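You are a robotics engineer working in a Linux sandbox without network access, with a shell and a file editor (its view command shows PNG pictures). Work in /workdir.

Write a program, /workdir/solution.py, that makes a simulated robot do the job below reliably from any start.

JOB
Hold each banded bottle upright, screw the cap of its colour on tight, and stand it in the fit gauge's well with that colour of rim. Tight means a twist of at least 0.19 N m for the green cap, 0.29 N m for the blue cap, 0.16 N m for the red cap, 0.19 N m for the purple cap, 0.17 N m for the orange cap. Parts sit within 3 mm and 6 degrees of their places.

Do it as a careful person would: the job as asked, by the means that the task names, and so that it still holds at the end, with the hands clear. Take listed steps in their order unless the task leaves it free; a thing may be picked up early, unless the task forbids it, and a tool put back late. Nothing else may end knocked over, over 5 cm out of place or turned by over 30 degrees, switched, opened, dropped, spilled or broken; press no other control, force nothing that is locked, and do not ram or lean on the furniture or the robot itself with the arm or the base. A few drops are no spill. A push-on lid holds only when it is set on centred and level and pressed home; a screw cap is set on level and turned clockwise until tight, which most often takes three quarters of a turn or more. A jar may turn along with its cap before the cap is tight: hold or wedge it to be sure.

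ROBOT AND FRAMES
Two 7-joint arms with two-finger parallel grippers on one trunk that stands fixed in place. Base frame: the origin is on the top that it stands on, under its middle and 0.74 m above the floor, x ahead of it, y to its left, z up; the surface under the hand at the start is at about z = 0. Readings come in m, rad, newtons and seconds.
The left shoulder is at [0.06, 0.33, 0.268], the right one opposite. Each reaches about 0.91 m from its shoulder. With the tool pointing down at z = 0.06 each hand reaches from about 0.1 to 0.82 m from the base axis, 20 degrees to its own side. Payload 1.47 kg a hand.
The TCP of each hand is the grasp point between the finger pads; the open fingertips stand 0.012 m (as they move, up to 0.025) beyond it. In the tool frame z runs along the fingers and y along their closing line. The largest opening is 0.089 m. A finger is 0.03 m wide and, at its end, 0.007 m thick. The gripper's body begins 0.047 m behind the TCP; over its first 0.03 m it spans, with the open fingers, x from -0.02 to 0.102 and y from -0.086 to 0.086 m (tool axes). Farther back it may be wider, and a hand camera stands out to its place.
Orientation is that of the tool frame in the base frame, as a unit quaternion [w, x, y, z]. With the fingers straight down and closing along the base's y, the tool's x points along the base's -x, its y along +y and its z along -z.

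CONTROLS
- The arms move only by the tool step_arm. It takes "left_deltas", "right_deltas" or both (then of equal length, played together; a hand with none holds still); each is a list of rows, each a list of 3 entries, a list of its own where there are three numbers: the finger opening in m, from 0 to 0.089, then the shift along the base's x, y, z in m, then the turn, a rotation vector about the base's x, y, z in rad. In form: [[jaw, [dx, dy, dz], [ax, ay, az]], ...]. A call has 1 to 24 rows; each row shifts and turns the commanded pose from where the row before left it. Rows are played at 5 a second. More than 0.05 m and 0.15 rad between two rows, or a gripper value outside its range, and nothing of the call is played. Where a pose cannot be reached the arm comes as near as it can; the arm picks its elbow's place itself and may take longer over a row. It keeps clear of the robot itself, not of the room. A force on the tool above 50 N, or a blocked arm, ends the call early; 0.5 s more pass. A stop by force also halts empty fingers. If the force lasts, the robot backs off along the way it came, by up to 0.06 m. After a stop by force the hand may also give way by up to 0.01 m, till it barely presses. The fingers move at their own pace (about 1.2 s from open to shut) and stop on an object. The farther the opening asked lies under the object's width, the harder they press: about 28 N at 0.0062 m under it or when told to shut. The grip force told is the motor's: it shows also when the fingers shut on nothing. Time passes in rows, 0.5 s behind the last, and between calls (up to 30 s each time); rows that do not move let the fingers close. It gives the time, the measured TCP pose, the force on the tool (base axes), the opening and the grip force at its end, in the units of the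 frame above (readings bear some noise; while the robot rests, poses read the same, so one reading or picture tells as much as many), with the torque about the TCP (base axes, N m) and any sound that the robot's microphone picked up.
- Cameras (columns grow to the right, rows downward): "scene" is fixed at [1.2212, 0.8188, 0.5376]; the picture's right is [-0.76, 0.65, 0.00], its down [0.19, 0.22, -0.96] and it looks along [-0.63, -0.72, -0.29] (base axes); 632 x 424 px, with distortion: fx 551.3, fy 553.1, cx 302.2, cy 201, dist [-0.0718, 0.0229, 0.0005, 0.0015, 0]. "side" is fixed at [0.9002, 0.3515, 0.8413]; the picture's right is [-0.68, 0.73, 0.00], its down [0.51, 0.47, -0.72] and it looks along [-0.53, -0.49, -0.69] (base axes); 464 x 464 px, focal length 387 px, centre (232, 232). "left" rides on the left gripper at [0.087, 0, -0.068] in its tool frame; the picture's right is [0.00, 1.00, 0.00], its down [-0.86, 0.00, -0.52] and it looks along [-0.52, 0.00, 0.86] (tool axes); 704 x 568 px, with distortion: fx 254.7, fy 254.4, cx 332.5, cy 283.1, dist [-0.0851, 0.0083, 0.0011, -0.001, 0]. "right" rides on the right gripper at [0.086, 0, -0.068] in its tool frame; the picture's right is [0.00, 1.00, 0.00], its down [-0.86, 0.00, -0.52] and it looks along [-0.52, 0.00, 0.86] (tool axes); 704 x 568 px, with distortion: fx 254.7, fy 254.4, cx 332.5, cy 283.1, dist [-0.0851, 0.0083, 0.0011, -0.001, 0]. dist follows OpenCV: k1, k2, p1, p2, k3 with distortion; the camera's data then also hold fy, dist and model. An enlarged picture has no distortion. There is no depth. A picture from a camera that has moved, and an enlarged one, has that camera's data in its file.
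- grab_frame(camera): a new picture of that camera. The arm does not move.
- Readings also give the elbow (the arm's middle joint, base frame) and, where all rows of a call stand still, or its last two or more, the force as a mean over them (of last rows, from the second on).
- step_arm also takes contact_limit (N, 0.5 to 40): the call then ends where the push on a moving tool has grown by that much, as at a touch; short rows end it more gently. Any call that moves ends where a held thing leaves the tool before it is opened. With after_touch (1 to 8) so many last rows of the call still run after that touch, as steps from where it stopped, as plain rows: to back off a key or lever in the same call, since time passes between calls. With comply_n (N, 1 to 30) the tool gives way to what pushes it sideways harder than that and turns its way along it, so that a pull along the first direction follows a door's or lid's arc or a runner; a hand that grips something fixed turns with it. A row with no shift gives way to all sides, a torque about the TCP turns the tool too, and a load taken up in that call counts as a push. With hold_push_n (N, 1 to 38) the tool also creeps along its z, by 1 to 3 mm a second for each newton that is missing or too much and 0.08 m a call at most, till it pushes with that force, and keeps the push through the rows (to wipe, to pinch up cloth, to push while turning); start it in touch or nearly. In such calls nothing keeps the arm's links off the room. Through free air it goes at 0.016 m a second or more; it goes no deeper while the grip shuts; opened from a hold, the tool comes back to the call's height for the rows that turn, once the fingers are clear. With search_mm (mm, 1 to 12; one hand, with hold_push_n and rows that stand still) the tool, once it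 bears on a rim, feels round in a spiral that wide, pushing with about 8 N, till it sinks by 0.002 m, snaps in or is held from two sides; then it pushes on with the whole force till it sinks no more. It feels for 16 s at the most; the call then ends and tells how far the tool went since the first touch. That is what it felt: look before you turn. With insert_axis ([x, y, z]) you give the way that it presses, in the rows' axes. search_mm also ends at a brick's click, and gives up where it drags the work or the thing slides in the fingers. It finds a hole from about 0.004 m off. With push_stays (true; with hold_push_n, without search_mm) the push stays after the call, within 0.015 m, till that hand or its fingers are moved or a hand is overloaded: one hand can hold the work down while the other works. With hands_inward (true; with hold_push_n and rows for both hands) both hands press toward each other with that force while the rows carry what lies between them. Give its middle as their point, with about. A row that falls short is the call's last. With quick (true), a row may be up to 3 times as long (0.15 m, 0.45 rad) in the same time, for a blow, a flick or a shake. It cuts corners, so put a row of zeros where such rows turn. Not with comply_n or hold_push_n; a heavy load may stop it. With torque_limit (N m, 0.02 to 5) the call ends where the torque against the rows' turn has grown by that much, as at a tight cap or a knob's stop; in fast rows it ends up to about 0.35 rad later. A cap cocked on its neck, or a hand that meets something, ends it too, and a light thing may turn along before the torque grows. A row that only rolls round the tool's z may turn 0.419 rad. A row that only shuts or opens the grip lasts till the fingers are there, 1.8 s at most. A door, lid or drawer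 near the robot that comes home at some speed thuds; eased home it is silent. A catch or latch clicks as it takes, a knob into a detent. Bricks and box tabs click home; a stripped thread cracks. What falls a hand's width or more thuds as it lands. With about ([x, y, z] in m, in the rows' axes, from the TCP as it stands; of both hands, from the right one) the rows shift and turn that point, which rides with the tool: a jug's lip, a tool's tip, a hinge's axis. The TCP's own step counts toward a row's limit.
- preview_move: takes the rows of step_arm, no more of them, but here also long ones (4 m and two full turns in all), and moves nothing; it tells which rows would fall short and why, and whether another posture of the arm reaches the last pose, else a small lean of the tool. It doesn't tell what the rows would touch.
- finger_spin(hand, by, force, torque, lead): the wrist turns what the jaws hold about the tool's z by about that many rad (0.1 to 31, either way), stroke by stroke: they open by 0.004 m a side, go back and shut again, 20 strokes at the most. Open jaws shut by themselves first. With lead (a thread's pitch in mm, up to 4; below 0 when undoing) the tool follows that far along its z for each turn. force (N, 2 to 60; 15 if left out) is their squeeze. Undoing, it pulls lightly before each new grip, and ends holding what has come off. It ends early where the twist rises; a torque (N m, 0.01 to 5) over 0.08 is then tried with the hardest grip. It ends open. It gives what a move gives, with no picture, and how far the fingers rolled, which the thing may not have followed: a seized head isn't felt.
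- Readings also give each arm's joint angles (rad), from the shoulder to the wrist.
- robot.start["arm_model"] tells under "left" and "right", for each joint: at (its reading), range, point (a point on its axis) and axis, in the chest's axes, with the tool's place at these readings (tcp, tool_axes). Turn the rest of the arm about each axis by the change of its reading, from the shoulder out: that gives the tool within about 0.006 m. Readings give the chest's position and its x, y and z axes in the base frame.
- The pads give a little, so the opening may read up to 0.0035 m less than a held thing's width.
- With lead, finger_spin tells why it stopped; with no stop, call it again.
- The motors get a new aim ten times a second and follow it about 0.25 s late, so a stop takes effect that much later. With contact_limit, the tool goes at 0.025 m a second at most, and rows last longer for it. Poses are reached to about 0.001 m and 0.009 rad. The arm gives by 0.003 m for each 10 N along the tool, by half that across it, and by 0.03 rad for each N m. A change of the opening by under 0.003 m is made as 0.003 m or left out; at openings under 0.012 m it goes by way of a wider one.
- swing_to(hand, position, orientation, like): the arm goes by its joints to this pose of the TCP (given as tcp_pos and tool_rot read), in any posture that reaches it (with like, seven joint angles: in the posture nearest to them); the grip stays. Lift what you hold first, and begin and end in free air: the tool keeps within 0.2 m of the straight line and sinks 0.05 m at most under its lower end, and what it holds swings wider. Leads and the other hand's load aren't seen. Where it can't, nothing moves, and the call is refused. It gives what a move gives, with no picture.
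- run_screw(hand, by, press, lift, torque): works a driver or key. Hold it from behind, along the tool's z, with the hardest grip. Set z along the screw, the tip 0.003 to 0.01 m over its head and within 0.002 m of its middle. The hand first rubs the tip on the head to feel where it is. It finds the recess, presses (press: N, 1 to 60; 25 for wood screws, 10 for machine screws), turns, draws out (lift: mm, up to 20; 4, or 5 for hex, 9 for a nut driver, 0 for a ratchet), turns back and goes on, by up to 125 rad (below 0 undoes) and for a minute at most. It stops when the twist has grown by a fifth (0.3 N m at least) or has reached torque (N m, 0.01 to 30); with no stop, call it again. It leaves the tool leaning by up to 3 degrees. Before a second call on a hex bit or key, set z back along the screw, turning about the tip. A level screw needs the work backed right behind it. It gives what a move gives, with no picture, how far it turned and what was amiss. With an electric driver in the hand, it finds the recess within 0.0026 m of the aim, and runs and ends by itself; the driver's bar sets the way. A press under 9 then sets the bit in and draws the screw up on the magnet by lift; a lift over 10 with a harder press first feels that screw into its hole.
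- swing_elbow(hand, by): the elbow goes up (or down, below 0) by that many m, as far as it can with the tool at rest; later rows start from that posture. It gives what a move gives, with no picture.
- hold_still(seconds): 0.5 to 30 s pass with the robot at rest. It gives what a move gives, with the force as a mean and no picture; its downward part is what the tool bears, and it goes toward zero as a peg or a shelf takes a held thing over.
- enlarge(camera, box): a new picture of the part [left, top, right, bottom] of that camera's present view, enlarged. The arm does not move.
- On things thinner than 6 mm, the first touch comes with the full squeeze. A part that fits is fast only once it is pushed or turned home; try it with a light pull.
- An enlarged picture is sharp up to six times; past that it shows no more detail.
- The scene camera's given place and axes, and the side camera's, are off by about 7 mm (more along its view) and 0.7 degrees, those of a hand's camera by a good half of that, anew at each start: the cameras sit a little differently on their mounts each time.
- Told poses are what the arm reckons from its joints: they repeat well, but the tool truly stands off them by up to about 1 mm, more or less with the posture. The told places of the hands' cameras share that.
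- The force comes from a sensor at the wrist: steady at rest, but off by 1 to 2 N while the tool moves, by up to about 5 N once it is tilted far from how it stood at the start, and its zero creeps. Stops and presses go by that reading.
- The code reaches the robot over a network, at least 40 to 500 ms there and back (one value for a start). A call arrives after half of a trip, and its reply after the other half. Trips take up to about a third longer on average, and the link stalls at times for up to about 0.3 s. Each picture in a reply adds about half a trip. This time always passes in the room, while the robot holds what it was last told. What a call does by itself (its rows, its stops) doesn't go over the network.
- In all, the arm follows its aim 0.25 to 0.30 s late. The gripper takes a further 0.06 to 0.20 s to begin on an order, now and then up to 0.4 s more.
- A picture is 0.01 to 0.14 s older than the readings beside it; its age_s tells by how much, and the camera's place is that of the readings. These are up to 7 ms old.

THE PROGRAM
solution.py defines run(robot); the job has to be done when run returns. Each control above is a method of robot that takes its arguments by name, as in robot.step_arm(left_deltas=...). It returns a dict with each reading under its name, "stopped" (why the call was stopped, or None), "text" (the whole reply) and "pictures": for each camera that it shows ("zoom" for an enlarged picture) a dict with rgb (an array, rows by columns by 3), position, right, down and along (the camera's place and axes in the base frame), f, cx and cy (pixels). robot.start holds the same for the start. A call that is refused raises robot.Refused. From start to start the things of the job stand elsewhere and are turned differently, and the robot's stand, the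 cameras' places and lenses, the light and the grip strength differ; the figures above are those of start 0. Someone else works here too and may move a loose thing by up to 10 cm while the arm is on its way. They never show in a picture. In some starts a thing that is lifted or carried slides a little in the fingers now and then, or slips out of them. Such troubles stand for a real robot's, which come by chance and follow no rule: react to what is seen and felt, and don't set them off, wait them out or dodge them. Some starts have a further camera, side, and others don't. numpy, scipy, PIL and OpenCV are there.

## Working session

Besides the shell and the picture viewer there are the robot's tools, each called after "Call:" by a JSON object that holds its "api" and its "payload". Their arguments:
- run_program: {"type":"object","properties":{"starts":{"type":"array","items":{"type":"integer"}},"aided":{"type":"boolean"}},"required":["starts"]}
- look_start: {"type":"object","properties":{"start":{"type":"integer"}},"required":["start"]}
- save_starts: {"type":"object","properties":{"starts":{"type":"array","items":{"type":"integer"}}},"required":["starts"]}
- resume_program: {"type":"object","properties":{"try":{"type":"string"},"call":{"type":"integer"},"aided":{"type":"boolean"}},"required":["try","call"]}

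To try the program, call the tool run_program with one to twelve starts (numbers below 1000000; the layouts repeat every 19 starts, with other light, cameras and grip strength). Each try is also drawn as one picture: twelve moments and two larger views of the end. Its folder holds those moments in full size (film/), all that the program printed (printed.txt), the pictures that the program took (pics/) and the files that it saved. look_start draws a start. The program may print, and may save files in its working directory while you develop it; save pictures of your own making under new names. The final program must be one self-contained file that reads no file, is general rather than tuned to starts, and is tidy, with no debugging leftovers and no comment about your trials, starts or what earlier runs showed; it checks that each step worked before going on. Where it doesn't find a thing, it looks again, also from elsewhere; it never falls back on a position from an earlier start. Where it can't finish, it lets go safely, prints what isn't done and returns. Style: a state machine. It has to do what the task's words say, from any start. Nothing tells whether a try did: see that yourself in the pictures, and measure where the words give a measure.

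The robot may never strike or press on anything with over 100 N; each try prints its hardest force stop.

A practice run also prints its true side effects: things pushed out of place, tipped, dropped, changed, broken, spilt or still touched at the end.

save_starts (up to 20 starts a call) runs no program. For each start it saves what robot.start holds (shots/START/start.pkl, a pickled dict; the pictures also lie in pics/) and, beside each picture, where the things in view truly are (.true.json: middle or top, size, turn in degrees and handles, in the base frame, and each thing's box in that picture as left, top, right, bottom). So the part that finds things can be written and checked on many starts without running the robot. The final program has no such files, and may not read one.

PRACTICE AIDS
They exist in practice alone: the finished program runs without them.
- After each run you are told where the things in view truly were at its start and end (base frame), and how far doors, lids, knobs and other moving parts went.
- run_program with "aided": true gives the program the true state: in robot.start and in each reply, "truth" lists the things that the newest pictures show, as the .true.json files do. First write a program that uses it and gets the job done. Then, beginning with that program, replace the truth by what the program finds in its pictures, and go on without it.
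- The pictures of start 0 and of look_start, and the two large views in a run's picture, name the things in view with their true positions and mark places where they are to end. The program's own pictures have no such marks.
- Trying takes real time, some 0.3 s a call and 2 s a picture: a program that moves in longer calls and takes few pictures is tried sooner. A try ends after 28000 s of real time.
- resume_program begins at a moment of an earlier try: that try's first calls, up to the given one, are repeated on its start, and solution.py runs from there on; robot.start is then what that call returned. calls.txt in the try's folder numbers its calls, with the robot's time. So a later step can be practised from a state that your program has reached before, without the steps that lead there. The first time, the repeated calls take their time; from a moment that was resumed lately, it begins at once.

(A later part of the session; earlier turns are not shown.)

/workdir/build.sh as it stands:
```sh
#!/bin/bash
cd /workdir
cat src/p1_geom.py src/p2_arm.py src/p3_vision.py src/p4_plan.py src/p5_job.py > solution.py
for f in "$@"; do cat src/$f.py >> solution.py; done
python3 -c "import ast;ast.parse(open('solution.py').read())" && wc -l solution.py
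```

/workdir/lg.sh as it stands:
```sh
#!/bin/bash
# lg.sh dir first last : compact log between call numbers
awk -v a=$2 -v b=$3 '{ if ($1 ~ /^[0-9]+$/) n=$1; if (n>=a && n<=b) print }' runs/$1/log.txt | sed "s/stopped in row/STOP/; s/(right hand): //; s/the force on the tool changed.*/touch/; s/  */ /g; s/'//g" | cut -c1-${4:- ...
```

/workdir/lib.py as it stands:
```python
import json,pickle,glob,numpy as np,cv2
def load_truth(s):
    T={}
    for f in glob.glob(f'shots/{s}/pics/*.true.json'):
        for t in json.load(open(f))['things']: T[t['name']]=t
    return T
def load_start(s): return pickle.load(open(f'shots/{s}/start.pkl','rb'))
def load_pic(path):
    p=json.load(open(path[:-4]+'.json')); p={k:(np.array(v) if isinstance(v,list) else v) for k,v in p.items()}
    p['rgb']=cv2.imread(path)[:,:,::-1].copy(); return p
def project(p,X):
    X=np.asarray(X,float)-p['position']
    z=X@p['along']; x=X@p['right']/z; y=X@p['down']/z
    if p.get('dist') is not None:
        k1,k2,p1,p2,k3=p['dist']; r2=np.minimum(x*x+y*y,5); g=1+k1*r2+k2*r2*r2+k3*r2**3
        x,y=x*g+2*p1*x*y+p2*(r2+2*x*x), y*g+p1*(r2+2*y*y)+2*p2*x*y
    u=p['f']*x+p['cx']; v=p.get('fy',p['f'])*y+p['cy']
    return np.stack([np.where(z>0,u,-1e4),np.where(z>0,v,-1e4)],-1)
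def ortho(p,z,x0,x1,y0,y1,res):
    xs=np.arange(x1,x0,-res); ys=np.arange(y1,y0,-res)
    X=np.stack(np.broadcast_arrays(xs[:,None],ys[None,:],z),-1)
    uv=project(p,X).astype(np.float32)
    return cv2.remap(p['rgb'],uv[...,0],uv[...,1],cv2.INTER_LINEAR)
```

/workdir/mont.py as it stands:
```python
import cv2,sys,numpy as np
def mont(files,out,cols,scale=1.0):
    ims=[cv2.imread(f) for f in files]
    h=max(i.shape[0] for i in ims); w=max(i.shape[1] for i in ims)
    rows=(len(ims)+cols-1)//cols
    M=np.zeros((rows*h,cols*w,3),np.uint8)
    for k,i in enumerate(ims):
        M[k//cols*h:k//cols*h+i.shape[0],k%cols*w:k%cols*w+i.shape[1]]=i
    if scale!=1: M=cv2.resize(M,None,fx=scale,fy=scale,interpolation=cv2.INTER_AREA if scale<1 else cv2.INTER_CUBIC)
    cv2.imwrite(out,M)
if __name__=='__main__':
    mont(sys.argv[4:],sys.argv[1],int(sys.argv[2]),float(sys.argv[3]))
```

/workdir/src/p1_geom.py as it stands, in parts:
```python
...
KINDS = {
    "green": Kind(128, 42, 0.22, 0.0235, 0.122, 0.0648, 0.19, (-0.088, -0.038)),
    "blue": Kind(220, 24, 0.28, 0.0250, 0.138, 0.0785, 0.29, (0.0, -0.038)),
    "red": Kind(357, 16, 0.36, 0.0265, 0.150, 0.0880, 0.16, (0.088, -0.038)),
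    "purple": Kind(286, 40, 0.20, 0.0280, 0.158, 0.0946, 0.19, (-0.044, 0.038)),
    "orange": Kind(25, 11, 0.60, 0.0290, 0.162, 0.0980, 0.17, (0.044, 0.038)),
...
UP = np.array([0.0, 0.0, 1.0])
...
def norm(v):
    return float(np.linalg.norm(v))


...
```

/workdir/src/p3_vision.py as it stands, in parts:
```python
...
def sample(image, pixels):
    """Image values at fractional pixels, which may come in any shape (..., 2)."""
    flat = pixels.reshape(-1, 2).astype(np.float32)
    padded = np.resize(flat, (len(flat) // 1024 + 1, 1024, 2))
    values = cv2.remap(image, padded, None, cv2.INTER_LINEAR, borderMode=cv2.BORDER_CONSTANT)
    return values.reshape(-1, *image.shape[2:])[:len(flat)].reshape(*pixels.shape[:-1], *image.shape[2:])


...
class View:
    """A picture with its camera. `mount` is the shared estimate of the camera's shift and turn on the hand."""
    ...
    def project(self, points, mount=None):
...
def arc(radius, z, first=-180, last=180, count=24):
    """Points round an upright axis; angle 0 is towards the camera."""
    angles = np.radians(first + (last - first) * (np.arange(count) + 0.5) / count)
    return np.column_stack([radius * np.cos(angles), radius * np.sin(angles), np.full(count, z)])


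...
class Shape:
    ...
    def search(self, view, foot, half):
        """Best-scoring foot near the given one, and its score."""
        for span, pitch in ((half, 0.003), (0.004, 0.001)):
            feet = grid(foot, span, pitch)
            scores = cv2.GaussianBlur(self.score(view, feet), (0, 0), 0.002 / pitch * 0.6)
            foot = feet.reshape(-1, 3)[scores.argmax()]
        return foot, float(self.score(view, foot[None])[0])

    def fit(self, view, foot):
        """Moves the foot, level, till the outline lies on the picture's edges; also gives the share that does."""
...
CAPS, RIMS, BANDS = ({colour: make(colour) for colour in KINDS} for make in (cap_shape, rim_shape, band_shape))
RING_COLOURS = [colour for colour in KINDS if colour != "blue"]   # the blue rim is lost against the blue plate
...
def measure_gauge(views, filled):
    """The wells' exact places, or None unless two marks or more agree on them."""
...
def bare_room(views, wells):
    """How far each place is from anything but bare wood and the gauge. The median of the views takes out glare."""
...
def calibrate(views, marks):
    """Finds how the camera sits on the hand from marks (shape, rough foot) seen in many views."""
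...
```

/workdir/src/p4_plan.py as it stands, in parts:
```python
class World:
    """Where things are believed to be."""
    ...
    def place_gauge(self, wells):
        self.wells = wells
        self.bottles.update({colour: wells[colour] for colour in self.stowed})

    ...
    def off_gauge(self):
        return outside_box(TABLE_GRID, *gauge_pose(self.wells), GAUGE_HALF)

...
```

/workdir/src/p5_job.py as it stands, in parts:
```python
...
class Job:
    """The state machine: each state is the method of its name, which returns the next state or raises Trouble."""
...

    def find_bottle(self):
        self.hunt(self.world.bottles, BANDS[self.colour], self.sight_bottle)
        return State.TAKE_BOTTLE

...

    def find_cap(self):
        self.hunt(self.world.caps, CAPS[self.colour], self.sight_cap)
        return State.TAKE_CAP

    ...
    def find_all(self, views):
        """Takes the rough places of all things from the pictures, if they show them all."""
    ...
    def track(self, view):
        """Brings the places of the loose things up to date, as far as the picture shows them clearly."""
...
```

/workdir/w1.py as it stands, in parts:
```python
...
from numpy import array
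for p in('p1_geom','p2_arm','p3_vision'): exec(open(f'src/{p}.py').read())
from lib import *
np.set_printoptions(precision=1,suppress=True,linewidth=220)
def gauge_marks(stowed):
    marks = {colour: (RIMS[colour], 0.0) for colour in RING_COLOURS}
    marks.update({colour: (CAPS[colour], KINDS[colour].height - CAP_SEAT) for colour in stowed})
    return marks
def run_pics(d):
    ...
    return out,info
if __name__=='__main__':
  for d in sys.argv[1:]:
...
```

```bash
cd /workdir && export OMP_NUM_THREADS=1 OPENBLAS_NUM_THREADS=1; (python3 mc.py gauge "range(19)" "range(3)" > v/a.txt 2>&1 &  (python3 mc.py cap "range(19)" "range(2)" ; python3 mc.py bottle "range(19)" "range(1)") > v/b.txt 2>&1; wait); wc -l v/a.txt v/b.txt; grep -c " by " v/a.txt v/b.txt; grep -h "(\|VV\|V.*V\|c.* back\|Error" v/a.txt v/b.txt | cut -c1-260
```

```text
  57 v/a.txt
  57 v/b.txt
 114 total
v/a.txt:57
v/b.txt:57
9 0 5 VV back 0.417 cpu 8 gauge purple by [-0.019  0.082]  
14 0 5 Vwww back 0.416 cpu 8 gauge purple by [-0.086 -0.027] STOW (purple): there is no room for the hand at [ 0.15 -0.16  0.18] (2)
14 1 5 Vww back 0.417 cpu 6 gauge purple by [-0.024 -0.081] STOW (purple): there is no room for the hand at [ 0.21 -0.21  0.18] (2)
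17 1 5 Vww back 0.421 cpu 7 gauge purple by [-0.052  0.042] STOW (purple): there is no room for the hand at [ 0.26 -0.24  0.18] (2)
3 0 5 Vc back 0.427 cpu 6 cap orange by [0.008 0.092]  
5 0 5 Vc back 0.370 cpu 8 cap red by [0.059 0.017]  
6 0 5 Vc back 0.379 cpu 6 cap green by [-0.058 -0.064]  
7 0 5 Vwc back 0.372 cpu 7 cap orange by [-0.071  0.014]  
16 0 5 VV back 0.390 cpu 6 cap red by [0.094 0.013] STAND_BOTTLE (red): the stand is no longer free (1)
18 0 5 Vc back 0.426 cpu 6 cap orange by [-0.079 -0.034]  
1 1 5 Vc back 0.400 cpu 7 cap green by [-0.06  -0.039]  
2 1 5 Vc back 0.422 cpu 7 cap green by [-0.092 -0.04 ]  
5 1 5 Vc back 0.370 cpu 8 cap orange by [-0.076 -0.003]  
6 1 5 Vc back 0.379 cpu 6 cap green by [-0.096  0.022]  
12 1 5 Vc back 0.362 cpu 9 cap purple by [0.077 0.017]  
15 1 5 Vcw back 0.402 cpu 7 cap green by [-0.065 -0.05 ]  
16 1 5 Vc back 0.390 cpu 6 cap green by [-0.059 -0.042]  
```

```bash
cd /workdir && cat > w3.py <<'EOF'
exec(open('w1.py').read().split("if __name__")[0].replace('def gauge_marks','def _gm'))
for p in('p4_plan','p5_job'): exec(open(f'src/{p}.py').read())
import time
for d in sys.argv[1:]:
    pics,(mount,bottles,caps,wells)=run_pics(d); t=time.time()
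    m=np.zeros(6); sv=[View(load_pic(f),m) for f,s,*_ in pics if s=='survey'][:-1]
    looks,g,c=sv[:-6],sv[-6:-2],sv[-2:]
    j=Job.__new__(Job); j.world=w=World(); j.load=None
    ok=j.find_all(looks); views=looks+c+g
    calibrate(views,[(RIMS[k],w.wells[k]) for k in RING_COLOURS]+[(CAPS[k],w.caps[k]) for k in KINDS])
    rough=w.wells; W=measure_gauge(views[-4:],set()); ok2=j.find_all(views); w.place_gauge(W); w.room=bare_room(views,W)
    e=lambda A,B:'%.1f'%max(1000*norm((A[k]-B[k])[:2]) for k in KINDS)
    o=[d[-2:],ok,ok2,'rough',e(rough,W),'wells',e(W,wells),'caps',e(w.caps,caps),'bottles',e(w.bottles,bottles),'t %.0f'%(time.time()-t)]
    if d.endswith(('39','45','47','50')): cv2.imwrite(f'v/room{d[-2:]}.png',np.clip(np.minimum(w.room,w.off_gauge()+.02)*3000,0,255).astype(np.uint8)[::-1,::-1])
    n=0
    for f,state,col,k,stowed in pics:
        if state in('find_bottle','find_cap','stow'):
            w.stowed=set(stowed); w.capped=set(stowed)|({col} if state=='stow' else set())
            if state!='find_bottle': w.stowed.add(col)
            b0,c0=dict(w.bottles),dict(w.caps); j.track(View(load_pic(f),m))
            for nm,A,B in(('B',b0,w.bottles),('C',c0,w.caps)):
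                for q in KINDS:
                    n+=A[q] is not B[q]
                    if norm(A[q]-B[q])>.007: o.append(f'{f[-13:-10]}{nm}{q[0]}:{1000*norm(A[q]-B[q]):.0f}')
    print(*o,'updates',n,flush=True)
EOF
export OMP_NUM_THREADS=1 OPENBLAS_NUM_THREADS=1; (python3 w3.py 013_start{39,40,42,44,45} > v/a.txt 2>&1 & python3 w3.py 013_start{46,47,49,50,51} > v/b.txt 2>&1; wait); cat v/a.txt v/b.txt; python3 mont.py v/m.png 4 1 v/room*.png
```

```text
39 True True rough 11.8 wells 0.1 caps 3.4 bottles 0.0 t 35 064Bg:8 updates 31
40 True True rough 5.8 wells 0.1 caps 3.3 bottles 0.0 t 31 062Bg:7 updates 39
42 True True rough 7.5 wells 0.1 caps 3.6 bottles 0.0 t 28 060Bg:9 436Co:65 updates 39
44 True True rough 10.7 wells 0.1 caps 3.1 bottles 0.0 t 29 460Cb:98 updates 50
45 True True rough 5.6 wells 0.1 caps 2.8 bottles 0.0 t 37 162Br:8 updates 41
46 True True rough 8.6 wells 0.1 caps 4.4 bottles 0.0 t 34 060Bg:8 060Bb:10 102Cr:17 131Cr:32 184Bg:7 184Bb:9 396Bb:12 updates 42
47 True True rough 4.4 wells 0.1 caps 2.7 bottles 0.0 t 30 updates 51
49 True True rough 8.1 wells 0.2 caps 2.2 bottles 0.0 t 28 updates 32
50 True True rough 2.5 wells 0.2 caps 4.3 bottles 0.0 t 29 064Bg:12 310Cg:41 315Cg:15 updates 41
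51 True True rough 12.3 wells 0.2 caps 3.4 bottles 0.0 t 37 062Bg:8 062Bp:10 updates 30
```

View /workdir/v/m.png

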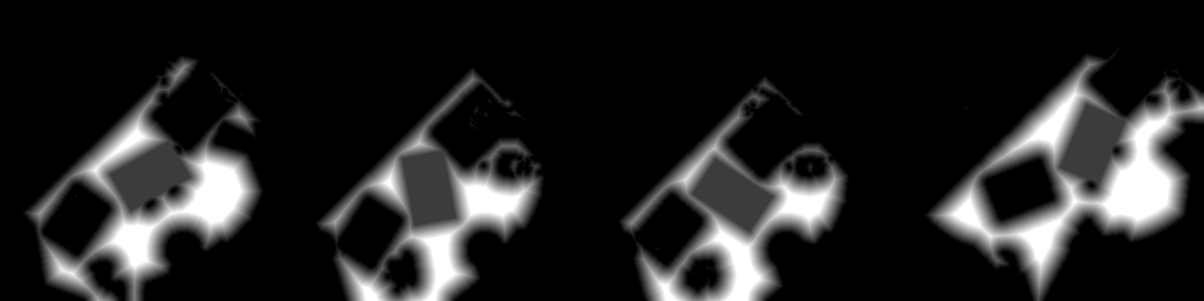

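```bash
cd /workdir && ./build.sh dev_log
```

```text
1416 solution.py
```

Call:
{"api": "run_program", "payload": {"starts": [41,43,47,49,52,53,55,56], "aided": true}}

```text
start 41: the program ran to its end; ended at 989 s after 541 calls; force stops 0; side effects: none; picture: runs/015_start41/film.png
truly, at the start (base frame, m): fit gauge middle [0.363, -0.114, 0.027], turned 87.0 degrees; green banded bottle middle [0.545, -0.245, 0.065], turned 136.0 degrees; blue banded bottle middle [0.465, -0.433, 0.069], turned 131.0 degrees; red banded bottle middle [0.573, -0.387, 0.079], turned 167.0 degrees; purple banded bottle middle [0.494, -0.311, 0.083], turned 126.0 degrees; orange banded bottle middle [0.536, -0.479, 0.081], turned -165.0 degrees; green cap middle [0.128, 0.07, 0.013], turned 38.0 degrees; blue cap middle [0.141, 0.169, 0.013], turned 38.0 degrees; red cap middle [0.227, 0.059, 0.013], turned 38.0 degrees; purple cap middle [0.184, 0.114, 0.013], turned 38.0 degrees; orange cap middle [0.085, 0.125, 0.013], turned 38.0 degrees; bottle tray middle [0.574, -0.338, 0.006], turned 136.0 degrees; cap tray middle [0.156, 0.092, 0.006], turned 128.0 degrees
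truly, at the end (base frame, m): fit gauge middle [0.363, -0.114, 0.027], turned 87.0 degrees; green banded bottle middle [0.396, -0.203, 0.075], turned -133.0 degrees; blue banded bottle middle [0.401, -0.116, 0.083], turned -43.0 degrees; red banded bottle middle [0.406, -0.027, 0.089], turned 57.0 degrees; purple banded bottle middle [0.323, -0.155, 0.093], turned 161.0 degrees; orange banded bottle middle [0.326, -0.068, 0.095], turned 157.0 degrees; green cap middle [0.396, -0.203, 0.13], turned 113.0 degrees; blue cap middle [0.401, -0.116, 0.146], turned -160.0 degrees; red cap middle [0.406, -0.027, 0.158], turned -77.0 degrees; purple cap middle [0.323, -0.155, 0.166], turned 96.0 degrees; orange cap middle [0.326, -0.068, 0.17], turned -37.0 degrees; cap tray middle [0.156, 0.092, 0.006], turned 128.0 degrees; bottle tray middle [0.574, -0.338, 0.006], turned 136.0 degrees
green: tightened to 0.30 N m and standing in its well
blue: tightened to 0.45 N m and standing in its well
red: tightened to 0.27 N m and standing in its well
purple: tightened to 0.29 N m and standing in its well
orange: tightened to 0.26 N m and standing in its well

start 43: the program ran to its end; ended at 990 s after 539 calls; force stops 0; side effects: none; picture: runs/015_start43/film.png
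truly, at the start (base frame, m): fit gauge middle [0.444, -0.235, 0.027], turned -120.0 degrees; green banded bottle middle [0.673, -0.325, 0.065], turned 128.0 degrees; blue banded bottle middle [0.791, -0.458, 0.073], turned 1.0 degrees; red banded bottle middle [0.725, -0.393, 0.079], turned 128.0 degrees; purple banded bottle middle [0.528, -0.486, 0.079], turned -89.0 degrees; orange banded bottle middle [0.661, -0.434, 0.085], turned -59.0 degrees; green cap middle [0.246, -0.022, 0.013], turned 53.0 degrees; blue cap middle [0.232, 0.078, 0.013], turned 53.0 degrees; red cap middle [0.345, -0.006, 0.013], turned 53.0 degrees; purple cap middle [0.289, 0.036, 0.013], turned 53.0 degrees; orange cap middle [0.19, 0.02, 0.013], turned 53.0 degrees; bottle tray middle [0.688, -0.421, 0.006], turned 128.0 degrees; cap tray middle [0.267, 0.007, 0.006], turned 143.0 degrees
truly, at the end (base frame, m): fit gauge middle [0.444, -0.235, 0.027], turned -120.0 degrees; green banded bottle middle [0.455, -0.141, 0.075], turned 74.0 degrees; blue banded bottle middle [0.412, -0.216, 0.083], turned -55.0 degrees; red banded bottle middle [0.366, -0.291, 0.089], turned 163.0 degrees; purple banded bottle middle [0.499, -0.217, 0.093], turned 145.0 degrees; orange banded bottle middle [0.455, -0.292, 0.095], turned 39.0 degrees; green cap middle [0.455, -0.141, 0.13], turned -37.0 degrees; blue cap middle [0.412, -0.216, 0.146], turned -8.0 degrees; red cap middle [0.366, -0.291, 0.158], turned -2.0 degrees; purple cap middle [0.499, -0.217, 0.166], turned -124.0 degrees; orange cap middle [0.455, -0.292, 0.17], turned 110.0 degrees; cap tray middle [0.267, 0.007, 0.006], turned 143.0 degrees; bottle tray middle [0.688, -0.421, 0.006], turned 128.0 degrees
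green: tightened to 0.30 N m and standing in its well
blue: tightened to 0.44 N m and standing in its well
red: tightened to 0.26 N m and standing in its well
purple: tightened to 0.28 N m and standing in its well
orange: tightened to 0.28 N m and standing in its well

start 47: the program ran to its end; ended at 1044 s after 536 calls; force stops 0; side effects: none; picture: runs/015_start47/film.png
truly, at the start (base frame, m): fit gauge middle [0.272, -0.12, 0.027], turned 57.0 degrees; green banded bottle middle [0.479, -0.172, 0.065], turned 135.0 degrees; blue banded bottle middle [0.379, -0.347, 0.069], turned 100.0 degrees; red banded bottle middle [0.612, -0.196, 0.075], turned -54.0 degrees; purple banded bottle middle [0.43, -0.239, 0.083], turned 65.0 degrees; orange banded bottle middle [0.575, -0.326, 0.085], turned 99.0 degrees; green cap middle [0.113, 0.106, 0.013], turned 50.0 degrees; blue cap middle [0.106, 0.206, 0.013], turned 50.0 degrees; red cap middle [0.213, 0.115, 0.013], turned 50.0 degrees; purple cap middle [0.16, 0.161, 0.013], turned 50.0 degrees; orange cap middle [0.06, 0.151, 0.013], turned 50.0 degrees; bottle tray middle [0.506, -0.265, 0.006], turned 135.0 degrees; cap tray middle [0.136, 0.133, 0.006], turned 140.0 degrees
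truly, at the end (base frame, m): fit gauge middle [0.272, -0.12, 0.027], turned 57.0 degrees; green banded bottle middle [0.255, -0.216, 0.075], turned 26.0 degrees; blue banded bottle middle [0.304, -0.139, 0.083], turned -124.0 degrees; red banded bottle middle [0.351, -0.066, 0.089], turned 118.0 degrees; purple banded bottle middle [0.215, -0.135, 0.093], turned 65.0 degrees; orange banded bottle middle [0.264, -0.064, 0.095], turned 6.0 degrees; green cap middle [0.255, -0.216, 0.13], turned -83.0 degrees; blue cap middle [0.304, -0.139, 0.146], turned 94.0 degrees; red cap middle [0.351, -0.066, 0.158], turned -112.0 degrees; purple cap middle [0.215, -0.135, 0.166], turned 38.0 degrees; orange cap middle [0.264, -0.064, 0.17], turned -35.0 degrees; cap tray middle [0.136, 0.133, 0.006], turned 140.0 degrees; bottle tray middle [0.506, -0.265, 0.006], turned 135.0 degrees
green: tightened to 0.29 N m and standing in its well
blue: tightened to 0.42 N m and standing in its well
red: tightened to 0.27 N m and standing in its well
purple: tightened to 0.29 N m and standing in its well
orange: tightened to 0.28 N m and standing in its well

start 49: the program ran to its end; ended at 1004 s after 551 calls; force stops 0; side effects: none; picture: runs/015_start49/film.png
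truly, at the start (base frame, m): fit gauge middle [0.415, -0.276, 0.027], turned -154.0 degrees; green banded bottle middle [0.631, -0.358, 0.065], turned 142.0 degrees; blue banded bottle middle [0.722, -0.537, 0.073], turned 50.0 degrees; red banded bottle middle [0.783, -0.463, 0.079], turned -151.0 degrees; purple banded bottle middle [0.588, -0.465, 0.083], turned -96.0 degrees; orange banded bottle middle [0.636, -0.577, 0.081], turned -118.0 degrees; green cap middle [0.26, -0.008, 0.013], turned 44.0 degrees; blue cap middle [0.263, 0.093, 0.013], turned 44.0 degrees; red cap middle [0.36, -0.008, 0.013], turned 44.0 degrees; purple cap middle [0.311, 0.042, 0.013], turned 44.0 degrees; orange cap middle [0.211, 0.043, 0.013], turned 44.0 degrees; cap tray middle [0.285, 0.017, 0.006], turned 134.0 degrees
truly, at the end (base frame, m): fit gauge middle [0.415, -0.276, 0.027], turned -154.0 degrees; green banded bottle middle [0.476, -0.202, 0.075], turned 1.0 degrees; blue banded bottle middle [0.398, -0.242, 0.083], turned -2.0 degrees; red banded bottle middle [0.32, -0.282, 0.089], turned -153.0 degrees; purple banded bottle middle [0.47, -0.29, 0.093], turned 67.0 degrees; orange banded bottle middle [0.391, -0.329, 0.095], turned -45.0 degrees; green cap middle [0.476, -0.202, 0.13], turned -91.0 degrees; blue cap middle [0.398, -0.242, 0.146], turned -20.0 degrees; red cap middle [0.32, -0.282, 0.158], turned -50.0 degrees; purple cap middle [0.47, -0.29, 0.166], turned -95.0 degrees; orange cap middle [0.391, -0.329, 0.17], turned 96.0 degrees; cap tray middle [0.285, 0.017, 0.006], turned 134.0 degrees; bottle tray middle [0.67, -0.448, 0.006], turned 142.0 degrees
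green: tightened to 0.32 N m and standing in its well
blue: tightened to 0.44 N m and standing in its well
red: tightened to 0.26 N m and standing in its well
purple: tightened to 0.33 N m and standing in its well
orange: tightened to 0.26 N m and standing in its well

start 52: the program ran to its end; ended at 1174 s after 561 calls; force stops 0; side effects: none; picture: runs/015_start52/film.png
truly, at the start (base frame, m): fit gauge middle [0.295, -0.122, 0.027], turned 49.0 degrees; green banded bottle middle [0.485, -0.196, 0.065], turned 137.0 degrees; blue banded bottle middle [0.57, -0.387, 0.073], turned 58.0 degrees; red banded bottle middle [0.605, -0.187, 0.075], turned -32.0 degrees; purple banded bottle middle [0.431, -0.379, 0.079], turned -21.0 degrees; orange banded bottle middle [0.534, -0.264, 0.085], turned 43.0 degrees; green cap middle [0.147, 0.088, 0.013], turned 59.0 degrees; blue cap middle [0.124, 0.186, 0.013], turned 59.0 degrees; red cap middle [0.244, 0.115, 0.013], turned 59.0 degrees; purple cap middle [0.184, 0.15, 0.013], turned 59.0 degrees; orange cap middle [0.087, 0.124, 0.013], turned 59.0 degrees; bottle tray middle [0.516, -0.288, 0.006], turned 137.0 degrees
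truly, at the end (base frame, m): fit gauge middle [0.295, -0.122, 0.027], turned 49.0 degrees; green banded bottle middle [0.267, -0.212, 0.075], turned 14.0 degrees; blue banded bottle middle [0.323, -0.145, 0.083], turned -163.0 degrees; red banded bottle middle [0.383, -0.08, 0.089], turned 132.0 degrees; purple banded bottle middle [0.237, -0.128, 0.093], turned -20.0 degrees; orange banded bottle middle [0.295, -0.063, 0.095], turned -57.0 degrees; green cap middle [0.267, -0.212, 0.13], turned -144.0 degrees; blue cap middle [0.323, -0.145, 0.146], turned -166.0 degrees; red cap middle [0.383, -0.08, 0.158], turned 167.0 degrees; purple cap middle [0.237, -0.128, 0.166], turned 16.0 degrees; orange cap middle [0.295, -0.063, 0.17], turned -53.0 degrees; cap tray middle [0.166, 0.119, 0.006], turned 149.0 degrees; bottle tray middle [0.516, -0.288, 0.006], turned 137.0 degrees
green: tightened to 0.28 N m and standing in its well
blue: tightened to 0.45 N m and standing in its well
red: tightened to 0.27 N m and standing in its well
purple: tightened to 0.32 N m and standing in its well
orange: tightened to 0.26 N m and standing in its well

start 53: the program ran to its end; ended at 1110 s after 550 calls; force stops 0; side effects: none; picture: runs/015_start53/film.png
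truly, at the start (base frame, m): fit gauge middle [0.325, -0.158, 0.027], turned 34.0 degrees; green banded bottle middle [0.585, -0.278, 0.065], turned 135.0 degrees; blue banded bottle middle [0.684, -0.446, 0.073], turned -67.0 degrees; red banded bottle middle [0.645, -0.321, 0.079], turned -74.0 degrees; purple banded bottle middle [0.524, -0.356, 0.083], turned -61.0 degrees; orange banded bottle middle [0.536, -0.503, 0.081], turned 67.0 degrees; green cap middle [0.167, 0.037, 0.013], turned 56.0 degrees; blue cap middle [0.148, 0.136, 0.013], turned 56.0 degrees; red cap middle [0.265, 0.058, 0.013], turned 56.0 degrees; purple cap middle [0.207, 0.097, 0.013], turned 56.0 degrees; orange cap middle [0.109, 0.076, 0.013], turned 56.0 degrees; bottle tray middle [0.612, -0.371, 0.006], turned 135.0 degrees; cap tray middle [0.187, 0.067, 0.006], turned 146.0 degrees
truly, at the end (base frame, m): fit gauge middle [0.325, -0.158, 0.027], turned 34.0 degrees; green banded bottle middle [0.275, -0.239, 0.075], turned 15.0 degrees; blue banded bottle middle [0.346, -0.189, 0.083], turned 38.0 degrees; red banded bottle middle [0.418, -0.139, 0.089], turned 95.0 degrees; purple banded bottle middle [0.269, -0.151, 0.093], turned -117.0 degrees; orange banded bottle middle [0.34, -0.103, 0.095], turned -36.0 degrees; green cap middle [0.275, -0.239, 0.13], turned -109.0 degrees; blue cap middle [0.346, -0.189, 0.146], turned 138.0 degrees; red cap middle [0.418, -0.139, 0.158], turned -116.0 degrees; purple cap middle [0.269, -0.151, 0.166], turned 12.0 degrees; orange cap middle [0.34, -0.103, 0.17], turned -3.0 degrees; cap tray middle [0.187, 0.067, 0.006], turned 146.0 degrees
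   at call 48
TAKE_BOTTLE (purple): the jaws did not find the neck (gap 0.0372)
green: tightened to 0.30 N m and standing in its well
blue: tightened to 0.41 N m and standing in its well
red: tightened to 0.27 N m and standing in its well
purple: tightened to 0.29 N m and standing in its well
orange: tightened to 0.27 N m and standing in its well

start 55: the program ran to its end; ended at 1143 s after 531 calls; force stops 0; side effects: none; picture: runs/015_start55/film.png
truly, at the start (base frame, m): fit gauge middle [0.321, -0.22, 0.027], turned 122.0 degrees; green banded bottle middle [0.585, -0.278, 0.065], turned 135.0 degrees; blue banded bottle middle [0.781, -0.362, 0.069], turned -121.0 degrees; red banded bottle middle [0.549, -0.502, 0.075], turned -40.0 degrees; purple banded bottle middle [0.573, -0.378, 0.083], turned -65.0 degrees; orange banded bottle middle [0.658, -0.345, 0.085], turned 133.0 degrees; green cap middle [0.147, 0.052, 0.013], turned 58.0 degrees; blue cap middle [0.125, 0.15, 0.013], turned 58.0 degrees; red cap middle [0.244, 0.077, 0.013], turned 58.0 degrees; purple cap middle [0.185, 0.113, 0.013], turned 58.0 degrees; orange cap middle [0.087, 0.089, 0.013], turned 58.0 degrees; bottle tray middle [0.612, -0.371, 0.006], turned 135.0 degrees; cap tray middle [0.166, 0.083, 0.006], turned 148.0 degrees
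truly, at the end (base frame, m): fit gauge middle [0.321, -0.22, 0.027], turned 122.0 degrees; green banded bottle middle [0.399, -0.274, 0.075], turned -92.0 degrees; blue banded bottle middle [0.353, -0.2, 0.083], turned 104.0 degrees; red banded bottle middle [0.305, -0.127, 0.089], turned -110.0 degrees; purple banded bottle middle [0.312, -0.277, 0.093], turned 20.0 degrees; orange banded bottle middle [0.265, -0.204, 0.095], turned 136.0 degrees; green cap middle [0.399, -0.274, 0.13], turned 105.0 degrees; blue cap middle [0.353, -0.2, 0.146], turned -90.0 degrees; red cap middle [0.305, -0.127, 0.158], turned -26.0 degrees; purple cap middle [0.312, -0.277, 0.166], turned 98.0 degrees; orange cap middle [0.265, -0.204, 0.17], turned 75.0 degrees; cap tray middle [0.166, 0.083, 0.006], turned 148.0 degrees; bottle tray middle [0.612, -0.371, 0.006], turned 135.0 degrees
green: tightened to 0.29 N m and standing in its well
blue: tightened to 0.42 N m and standing in its well
red: tightened to 0.25 N m and standing in its well
purple: tightened to 0.32 N m and standing in its well
orange: tightened to 0.26 N m and standing in its well

start 56: the program ran to its end; ended at 986 s after 544 calls; force stops 0; side effects: none; picture: runs/015_start56/film.png
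truly, at the start (base frame, m): fit gauge middle [0.333, -0.12, 0.027], turned 61.0 degrees; green banded bottle middle [0.514, -0.207, 0.065], turned 135.0 degrees; blue banded bottle middle [0.447, -0.407, 0.069], turned -34.0 degrees; red banded bottle middle [0.625, -0.317, 0.079], turned -87.0 degrees; purple banded bottle middle [0.484, -0.327, 0.083], turned 111.0 degrees; orange banded bottle middle [0.573, -0.414, 0.085], turned -125.0 degrees; green cap middle [0.111, 0.078, 0.013], turned 47.0 degrees; blue cap middle [0.109, 0.178, 0.013], turned 47.0 degrees; red cap middle [0.211, 0.083, 0.013], turned 47.0 degrees; purple cap middle [0.16, 0.131, 0.013], turned 47.0 degrees; orange cap middle [0.06, 0.125, 0.013], turned 47.0 degrees; bottle tray middle [0.541, -0.301, 0.006], turned 135.0 degrees
truly, at the end (base frame, m): fit gauge middle [0.333, -0.12, 0.027], turned 61.0 degrees; green banded bottle middle [0.322, -0.215, 0.075], turned -160.0 degrees; blue banded bottle middle [0.366, -0.138, 0.083], turned 72.0 degrees; red banded bottle middle [0.408, -0.063, 0.089], turned 89.0 degrees; purple banded bottle middle [0.278, -0.141, 0.093], turned 127.0 degrees; orange banded bottle middle [0.32, -0.064, 0.095], turned 168.0 degrees; green cap middle [0.322, -0.215, 0.13], turned 17.0 degrees; blue cap middle [0.366, -0.138, 0.146], turned -95.0 degrees; red cap middle [0.408, -0.063, 0.158], turned -118.0 degrees; purple cap middle [0.278, -0.141, 0.166], turned 37.0 degrees; orange cap middle [0.32, -0.064, 0.17], turned -58.0 degrees; cap tray middle [0.136, 0.104, 0.006], turned 137.0 degrees; bottle tray middle [0.541, -0.301, 0.006], turned 135.0 degrees
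green: tightened to 0.29 N m and standing in its well
blue: tightened to 0.45 N m and standing in its well
red: tightened to 0.26 N m and standing in its well
purple: tightened to 0.30 N m and standing in its well
orange: tightened to 0.29 N m and standing in its well
```

```bash
cd /workdir && ./lg.sh 015_start53 36 62 200; cat > st.py <<'EOF'
import re,sys,glob,numpy as np
for d in sorted(glob.glob(f'runs/{sys.argv[1]}_*')):
    st=None; o=[]; n=0
    for l in open(d+'/log.txt'):
        if l.startswith('== '):
            if st in('find_cap','find_bottle') and n>1: o.append(f'{st}:{c}:{n}pics')
            if st=='inspect' and n>1: o.append(f'inspect:{c}:{n}')
            _,st,c=l.split(); n=0
        elif 'pic right' in l: n+=1
        elif 'search_mm' in l: o.append(f'wiggle:{st}:{c}@{l.split()[0]}')
        elif l.startswith('!! TROUBLE'): o.append(f'!{st}:{c}')
    print(d[5:],*o)
EOF
python3 st.py 015
```

```text
 36 pic right
 37 [70] swing r [ 0.3177 -0.1558 0.2299] [-0.2 -0.1 0. ] Tz -0.01 gap 0.054 j7 -2.34 
 38 [70] step_ r [ 0.3177 -0.1558 0.2299] [-0.2 -0.2 0. ] Tz 0.0 gap 0.054 j7 -2.34 {contact_limit: 8} 
 39 pic right
 stand None None [ 0.0017 -0.0007 -0.0059 0.0036 0.0037 0.0012] {purple: array([ 0.522, -0.356, 0.002]), blue: array([ 0.686, -0.448, 0.002]), green: array([ 0.586, -0.28 , 0.002]), orange: array([ 0.
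== choose None
== find_bottle purple
 40 [98] swing r [ 0.4898 -0.2096 0.259 ] [-0.1 -0.1 -0.3] Tz 0.0 gap 0.054 j7 -1.19 
 41 [100] swing r [ 0.6358 -0.356 0.2271] [-0.5 -0.1 -0.3] Tz 0.0 gap 0.054 j7 -0.04 
 42 [101] step_ r [ 0.6365 -0.3555 0.2273] [-0.2 -0.1 -0.4] Tz -0.01 gap 0.054 j7 -0.05 {contact_limit: 8} 
 43 pic right
 belief [ 0.5216 -0.3553 0.002 ] truth [0.524, -0.356, 0.083]
== take_bottle purple
 44 [104] swing r [ 0.5218 -0.3556 0.2243] [-0.2 0. -0.2] Tz 0.0 gap 0.054 j7 0.01 
 45 [107] step_ r [ 0.5218 -0.3544 0.2011] [-0.2 -0.2 0. ] Tz 0.01 gap 0.054 j7 0.00 {contact_limit: 8} 
 46 [108] step_ r [ 0.5218 -0.356 0.2013] [-0.3 -0.1 -0.1] Tz 0.01 gap 0.054 j7 -0.00 
 47 [112] step_ r [ 0.5215 -0.3559 0.1642] [-0.1 -0.1 -0.1] Tz -0.01 gap 0.054 j7 -0.00 {contact_limit: 4} 
 48 [113] step_ r [ 0.5222 -0.3556 0.1655] [-2.9 -0.1 13.2] Tz 0.03 gap 0.0372 j7 -0.01 
!! TROUBLE the jaws did not find the neck (gap 0.0372)
 49 pic scene
 50 pic right
 51 pic left
!! {name: purple cap, centre: [0.207, 0.097, 0.013], size: [0.042, 0.042, 0.018], yaw: 56.0, tilt: 0, foot_top_z: [0.004, 0.022]}
!! {name: purple banded bottle, centre: [0.524, -0.355, 0.083], size: [0.056, 0.056, 0.158], yaw: -61.0, tilt: 0, foot_top_z: [0.004, 0.162]}
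== recover purple
 52 [116] step_ r [ 0.5221 -0.356 0.1671] [-0.1 -0.2 -0.1] Tz 0.01 gap 0.054 j7 -0.00 
 53 [117] step_ r [ 0.5212 -0.3558 0.2153] [-0.3 0.1 -0.3] Tz 0.0 gap 0.054 j7 -0.00 
== find_bottle purple
 54 [118] step_ r [ 0.5211 -0.356 0.2238] [-0.1 0. -0.3] Tz 0.0 gap 0.054 j7 -0.00 
 55 [120] swing r [ 0.6351 -0.356 0.2272] [-0.6 0.1 -0.2] Tz 0.03 gap 0.054 j7 -0.04 
 56 [121] step_ r [ 0.636 -0.3553 0.2269] [-0.2 0. -0.1] Tz 0.01 gap 0.054 j7 -0.05 {contact_limit: 8} 
 57 pic right
 belief [ 0.522 -0.355 0.002] truth [0.524, -0.355, 0.083]
== take_bottle purple
 58 [124] swing r [ 0.5219 -0.3546 0.2235] [-0.3 0. -0.2] Tz 0.0 gap 0.054 j7 -0.80 
 59 [126] step_ r [ 0.5222 -0.3553 0.2013] [-0.2 -0.2 -0.1] Tz 0.0 gap 0.054 j7 -0.81 {contact_limit: 8} 
 60 [127] step_ r [ 0.522 -0.3548 0.2012] [-0.2 0. 0. ] Tz 0.0 gap 0.054 j7 -0.80 
 61 [131] step_ r [ 0.5223 -0.355 0.1667] [-0.2 -0.1 -0.1] Tz 0.01 gap 0.054 j7 -0.80 {contact_limit: 4} 
 62 [132] step_ r [ 0.5226 -0.355 0.1679] [ 0.1 -0.5 2.7] Tz 0.0 gap 0.0338 j7 -0.79 
== stand_bottle purple
== place_vise purple
015_start41 wiggle:set_cap:blue@97 inspect:blue:2 find_cap:purple:3pics inspect:purple:2 inspect:green:2 wiggle:set_cap:orange@392 inspect:orange:2 inspect:red:2
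015_start43 wiggle:set_cap:green@288
015_start47 wiggle:set_cap:blue@92 inspect:blue:2 inspect:purple:2
015_start49 wiggle:set_cap:purple@92
015_start52 wiggle:set_cap:purple@93 wiggle:set_cap:green@189 wiggle:set_cap:red@513 inspect:red:2
015_start53 !take_bottle:purple wiggle:set_cap:green@297
015_start55
015_start56 inspect:blue:2 inspect:purple:2 inspect:green:2 inspect:orange:2 inspect:red:2
```

```bash
cd /workdir && python3 st.py 013 | grep -o "wiggle:[a-z_]*" | sort | uniq -c; cat > w4.py <<'EOF'
exec(open('w1.py').read().split("if __name__")[0].replace('def gauge_marks','def _gm'))
fs=[]
for d in sys.argv[1:]:
    pics,(mount,bottles,caps,wells)=run_pics(d)
    ins=[p for p in pics if p[1]=='inspect']; last=[p for p in ins if p[2]==ins[-1][2]]
    for f,state,col,n,stowed in last:
        v=View(load_pic(f),mount); o=[]
        for c,(shape,lift) in gauge_marks(KINDS).items():
            p,sc=shape.search(v,wells[c]+lift*UP,.012); q,sh=shape.fit(v,p)
            o.append(f"{c[0]}:{sc:.2f}/{sh:.2f}/{1000*norm((q-wells[c])[:2]):.1f}")
        print(d[-2:],n,*o); fs.append(f)
open('v/fs.txt','w').write(' '.join(fs[:4]))
EOF
python3 w4.py 015_start{41,56,47,52,43,49,53,55}; python3 mont.py v/m.png 2 0.8 $(cat v/fs.txt)
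```

```text
      7 wiggle:set_cap
      1 wiggle:stowTraceback (most recent call last):
  File "/workdir/w4.py", line 4, in <module>
    pics,(mount,bottles,caps,wells)=run_pics(d)
                                    ~~~~~~~~^^^
  File "<string>", line 20, in run_pics
TypeError: 'NoneType' object is not subscriptable
cat: v/fs.txt: No such file or directory
Traceback (most recent call last):
  File "/workdir/mont.py", line 12, in <module>
    mont(sys.argv[4:],sys.argv[1],int(sys.argv[2]),float(sys.argv[3]))
    ~~~~^^^^^^^^^^^^^^^^^^^^^^^^^^^^^^^^^^^^^^^^^^^^^^^^^^^^^^^^^^^^^^
  File "/workdir/mont.py", line 4, in mont
    h=max(i.shape[0] for i in ims); w=max(i.shape[1] for i in ims)
ValueError: max() iterable argument is empty
```

View /workdir/v/m.png

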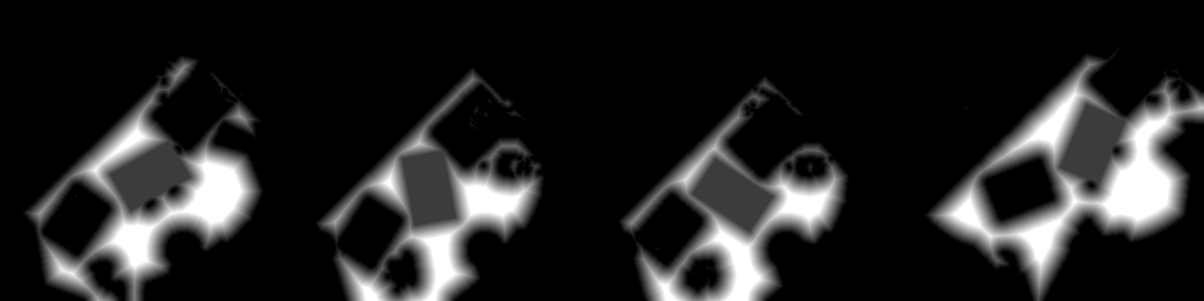

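```bash
cd /workdir && sed -i 's/stand \\\[\.\*?\\\] \\S+ \\\[/stand (?:None|\\[.*?\\]) \\S+ \\[/' w1.py && grep -n "re.match" w1.py && python3 w4.py 015_start{41,56,47,52,43,49,53,55}; python3 mont.py v/m.png 2 0.8 $(cat v/fs.txt)
```

```text
19:            m=re.match(r'\s+stand (?:None|\[.*?\]) \S+ \[(.*?)\] (\{.*?\}) (\{.*?\}) (\{.*?\})',l)
41 0 g:1.00/0.96/1.0 r:0.97/0.85/2.5 p:0.95/0.88/1.1 o:0.93/0.77/1.5 b:0.42/0.40/1.5
41 1 g:1.00/1.00/0.9 r:1.00/0.90/1.4 p:1.00/0.90/1.2 o:0.56/0.50/1.2 b:0.81/0.75/0.4
56 0 g:1.00/0.98/1.7 r:1.00/0.54/1.9 p:0.93/0.85/1.7 o:0.54/0.00/3.6 b:0.66/0.58/2.6
56 1 g:1.00/0.98/1.8 r:0.96/0.85/1.5 p:1.00/0.83/1.7 o:0.61/0.54/2.1 b:0.90/0.79/0.7
47 0 g:1.00/0.98/1.3 r:1.00/0.77/1.8 p:0.94/0.83/1.7 o:0.85/0.81/1.5 b:0.89/0.69/0.9
52 0 g:1.00/0.98/1.5 r:0.91/0.85/2.3 p:1.00/0.92/1.5 o:0.93/0.81/0.8 b:0.72/0.23/3.5
52 1 g:1.00/0.98/1.4 r:0.94/0.88/2.0 p:1.00/0.75/1.5 o:1.00/0.90/0.5 b:0.93/0.83/1.6
43 0 g:0.96/0.90/0.9 r:0.98/0.96/1.7 p:0.98/0.71/1.9 o:1.00/0.85/0.8 b:0.88/0.83/0.5
49 0 g:0.94/0.73/3.0 r:0.96/0.92/1.5 p:0.95/0.79/2.9 o:1.00/0.83/1.5 b:0.76/0.67/0.6
53 0 g:1.00/1.00/1.8 r:0.92/0.94/1.0 p:0.97/0.85/1.7 o:0.93/0.81/1.4 b:0.86/0.75/1.0
55 0 g:0.95/0.90/1.4 r:0.99/0.90/2.1 p:0.99/0.96/1.1 o:1.00/0.92/0.9 b:0.57/0.54/2.4
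```

View /workdir/v/m.png

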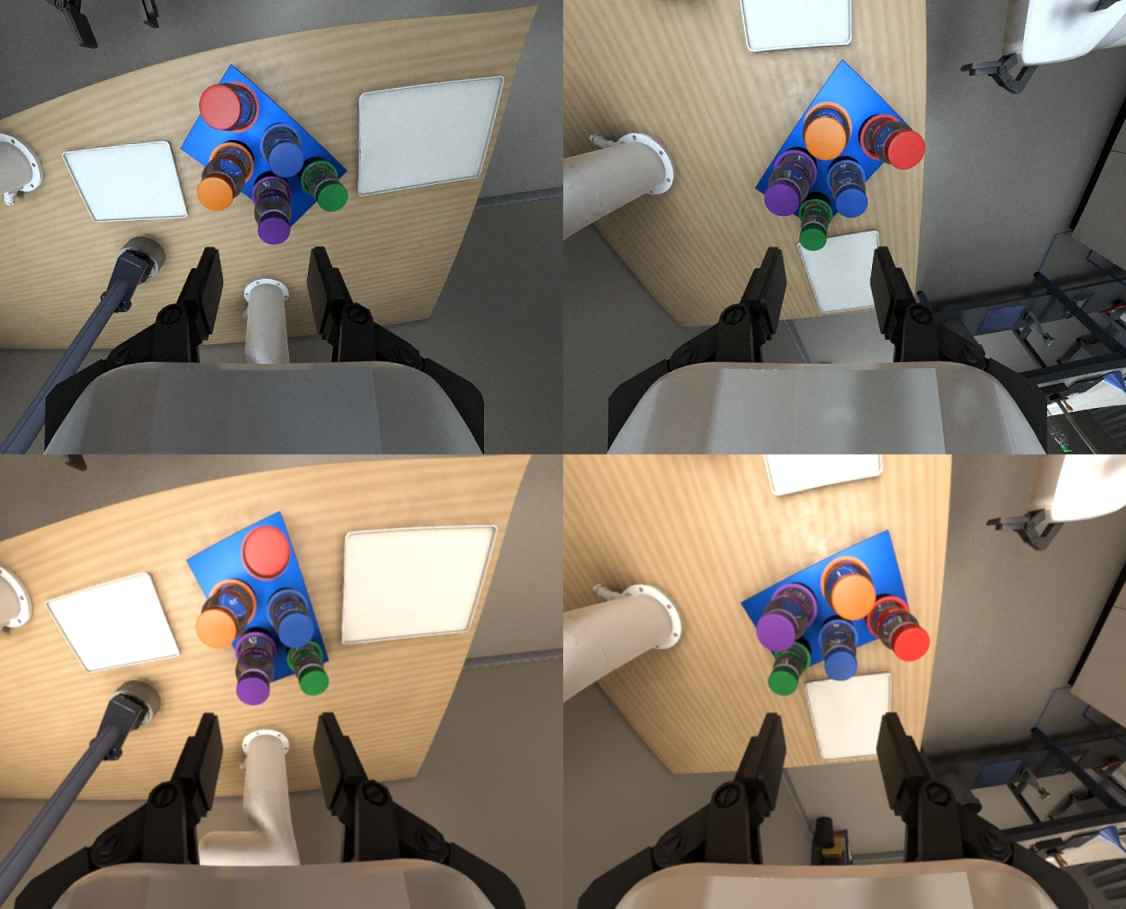

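```bash
cd /workdir && cat > w5.py <<'EOF'
exec(open('w1.py').read().split("if __name__")[0].replace('def gauge_marks','def _gm'))
def wood(v):
    h,s,val=cv2.split(v.hsv[:330:3,::3]); m=(h>15)&(h<50)&(s>.12)&(val>.25)
    return np.median(h[m]),np.percentile(s[m],[50,90]),np.median(val[m])
for d in sorted(glob.glob('runs/01[2-9]_*/log.txt')):
    d=d.split('/')[1]
    try: pics,(mount,bottles,caps,wells)=run_pics(d)
    except Exception as e: continue
    rows=[]
    for f,state,col,n,stowed in pics:
        if state=='survey': P=caps['orange']
        elif state=='inspect' and 'orange' in stowed+[col]: P=wells['orange']+.146*UP
        else: continue
        v=View(load_pic(f),mount); px=v.project(P+arc(.012,.018,count=12))
        if not((px>5).all() and (px<[700,330]).all()) or norm(P-v.position)>.5: continue
        c=np.median(sample(v.hsv,px),axis=0)
        if not(10<c[0]<45 and c[1]>.45): continue
        rows.append((*c,*np.r_[wood(v)[0],wood(v)[1],wood(v)[2]]))
    rows=np.array(rows); k=rows[:,1].argmin()
    print(d[-7:],'cap hue %.0f-%.0f'%(rows[:,0].min(),rows[:,0].max()),'sat %.2f-%.2f'%(rows[:,1].min(),rows[:,1].max()),'| at palest: val %.2f wood hue %.0f sat %.2f/%.2f val %.2f'%tuple(rows[k,2:]),'| wood sat90 max %.2f'%rows[:,5].max())
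EOF
python3 w5.py
```

```text
_start0 cap hue 23-25 sat 0.84-0.87 | at palest: val 0.90 wood hue 30 sat 0.29/0.45 val 0.72 | wood sat90 max 0.46
start10 cap hue 23-27 sat 0.72-0.97 | at palest: val 0.84 wood hue 34 sat 0.29/0.45 val 0.54 | wood sat90 max 0.45
start39 cap hue 27-30 sat 0.83-0.92 | at palest: val 0.89 wood hue 35 sat 0.29/0.33 val 0.70 | wood sat90 max 0.34
start40 cap hue 23-29 sat 0.73-0.99 | at palest: val 0.83 wood hue 34 sat 0.36/0.42 val 0.55 | wood sat90 max 0.42
start41 cap hue 27-28 sat 0.79-0.80 | at palest: val 0.80 wood hue 40 sat 0.25/0.30 val 0.61 | wood sat90 max 0.30
start42 cap hue 22-28 sat 0.69-0.90 | at palest: val 0.83 wood hue 33 sat 0.37/0.42 val 0.57 | wood sat90 max 0.42
start43 cap hue 25-29 sat 0.79-0.95 | at palest: val 0.83 wood hue 36 sat 0.35/0.39 val 0.69 | wood sat90 max 0.39
start44 cap hue 27-31 sat 0.54-0.85 | at palest: val 1.00 wood hue 34 sat 0.28/0.33 val 0.86 | wood sat90 max 0.34
start45 cap hue 24-27 sat 0.70-0.89 | at palest: val 0.91 wood hue 34 sat 0.34/0.39 val 0.67 | wood sat90 max 0.41
start46 cap hue 25-31 sat 0.78-0.85 | at palest: val 1.00 wood hue 36 sat 0.19/0.39 val 0.49 | wood sat90 max 0.42
start47 cap hue 26-27 sat 0.86-0.86 | at palest: val 1.00 wood hue 30 sat 0.41/0.48 val 0.79 | wood sat90 max 0.48
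start49 cap hue 24-27 sat 0.80-0.93 | at palest: val 0.99 wood hue 31 sat 0.19/0.37 val 0.59 | wood sat90 max 0.40
start50 cap hue 21-26 sat 0.67-0.89 | at palest: val 0.82 wood hue 30 sat 0.35/0.40 val 0.59 | wood sat90 max 0.40
start51 cap hue 23-28 sat 0.79-0.97 | at palest: val 0.76 wood hue 32 sat 0.38/0.42 val 0.69 | wood sat90 max 0.44
start41 cap hue 26-28 sat 0.60-0.81 | at palest: val 0.91 wood hue 39 sat 0.25/0.31 val 0.67 | wood sat90 max 0.31
start43 cap hue 25-30 sat 0.78-0.95 | at palest: val 1.00 wood hue 35 sat 0.35/0.38 val 0.74 | wood sat90 max 0.40
start47 cap hue 25-28 sat 0.67-0.85 | at palest: val 1.00 wood hue 30 sat 0.41/0.46 val 0.86 | wood sat90 max 0.48
start49 cap hue 24-28 sat 0.79-0.99 | at palest: val 0.97 wood hue 31 sat 0.19/0.37 val 0.58 | wood sat90 max 0.41
start52 cap hue 25-28 sat 0.67-0.95 | at palest: val 0.96 wood hue 34 sat 0.35/0.40 val 0.70 | wood sat90 max 0.41
start53 cap hue 24-29 sat 0.66-0.93 | at palest: val 0.90 wood hue 35 sat 0.31/0.36 val 0.66 | wood sat90 max 0.37
start55 cap hue 25-29 sat 0.87-0.99 | at palest: val 0.76 wood hue 32 sat 0.38/0.44 val 0.59 | wood sat90 max 0.44
start56 cap hue 26-30 sat 0.56-0.81 | at palest: val 1.00 wood hue 32 sat 0.36/0.43 val 0.84 | wood sat90 max 0.45
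```

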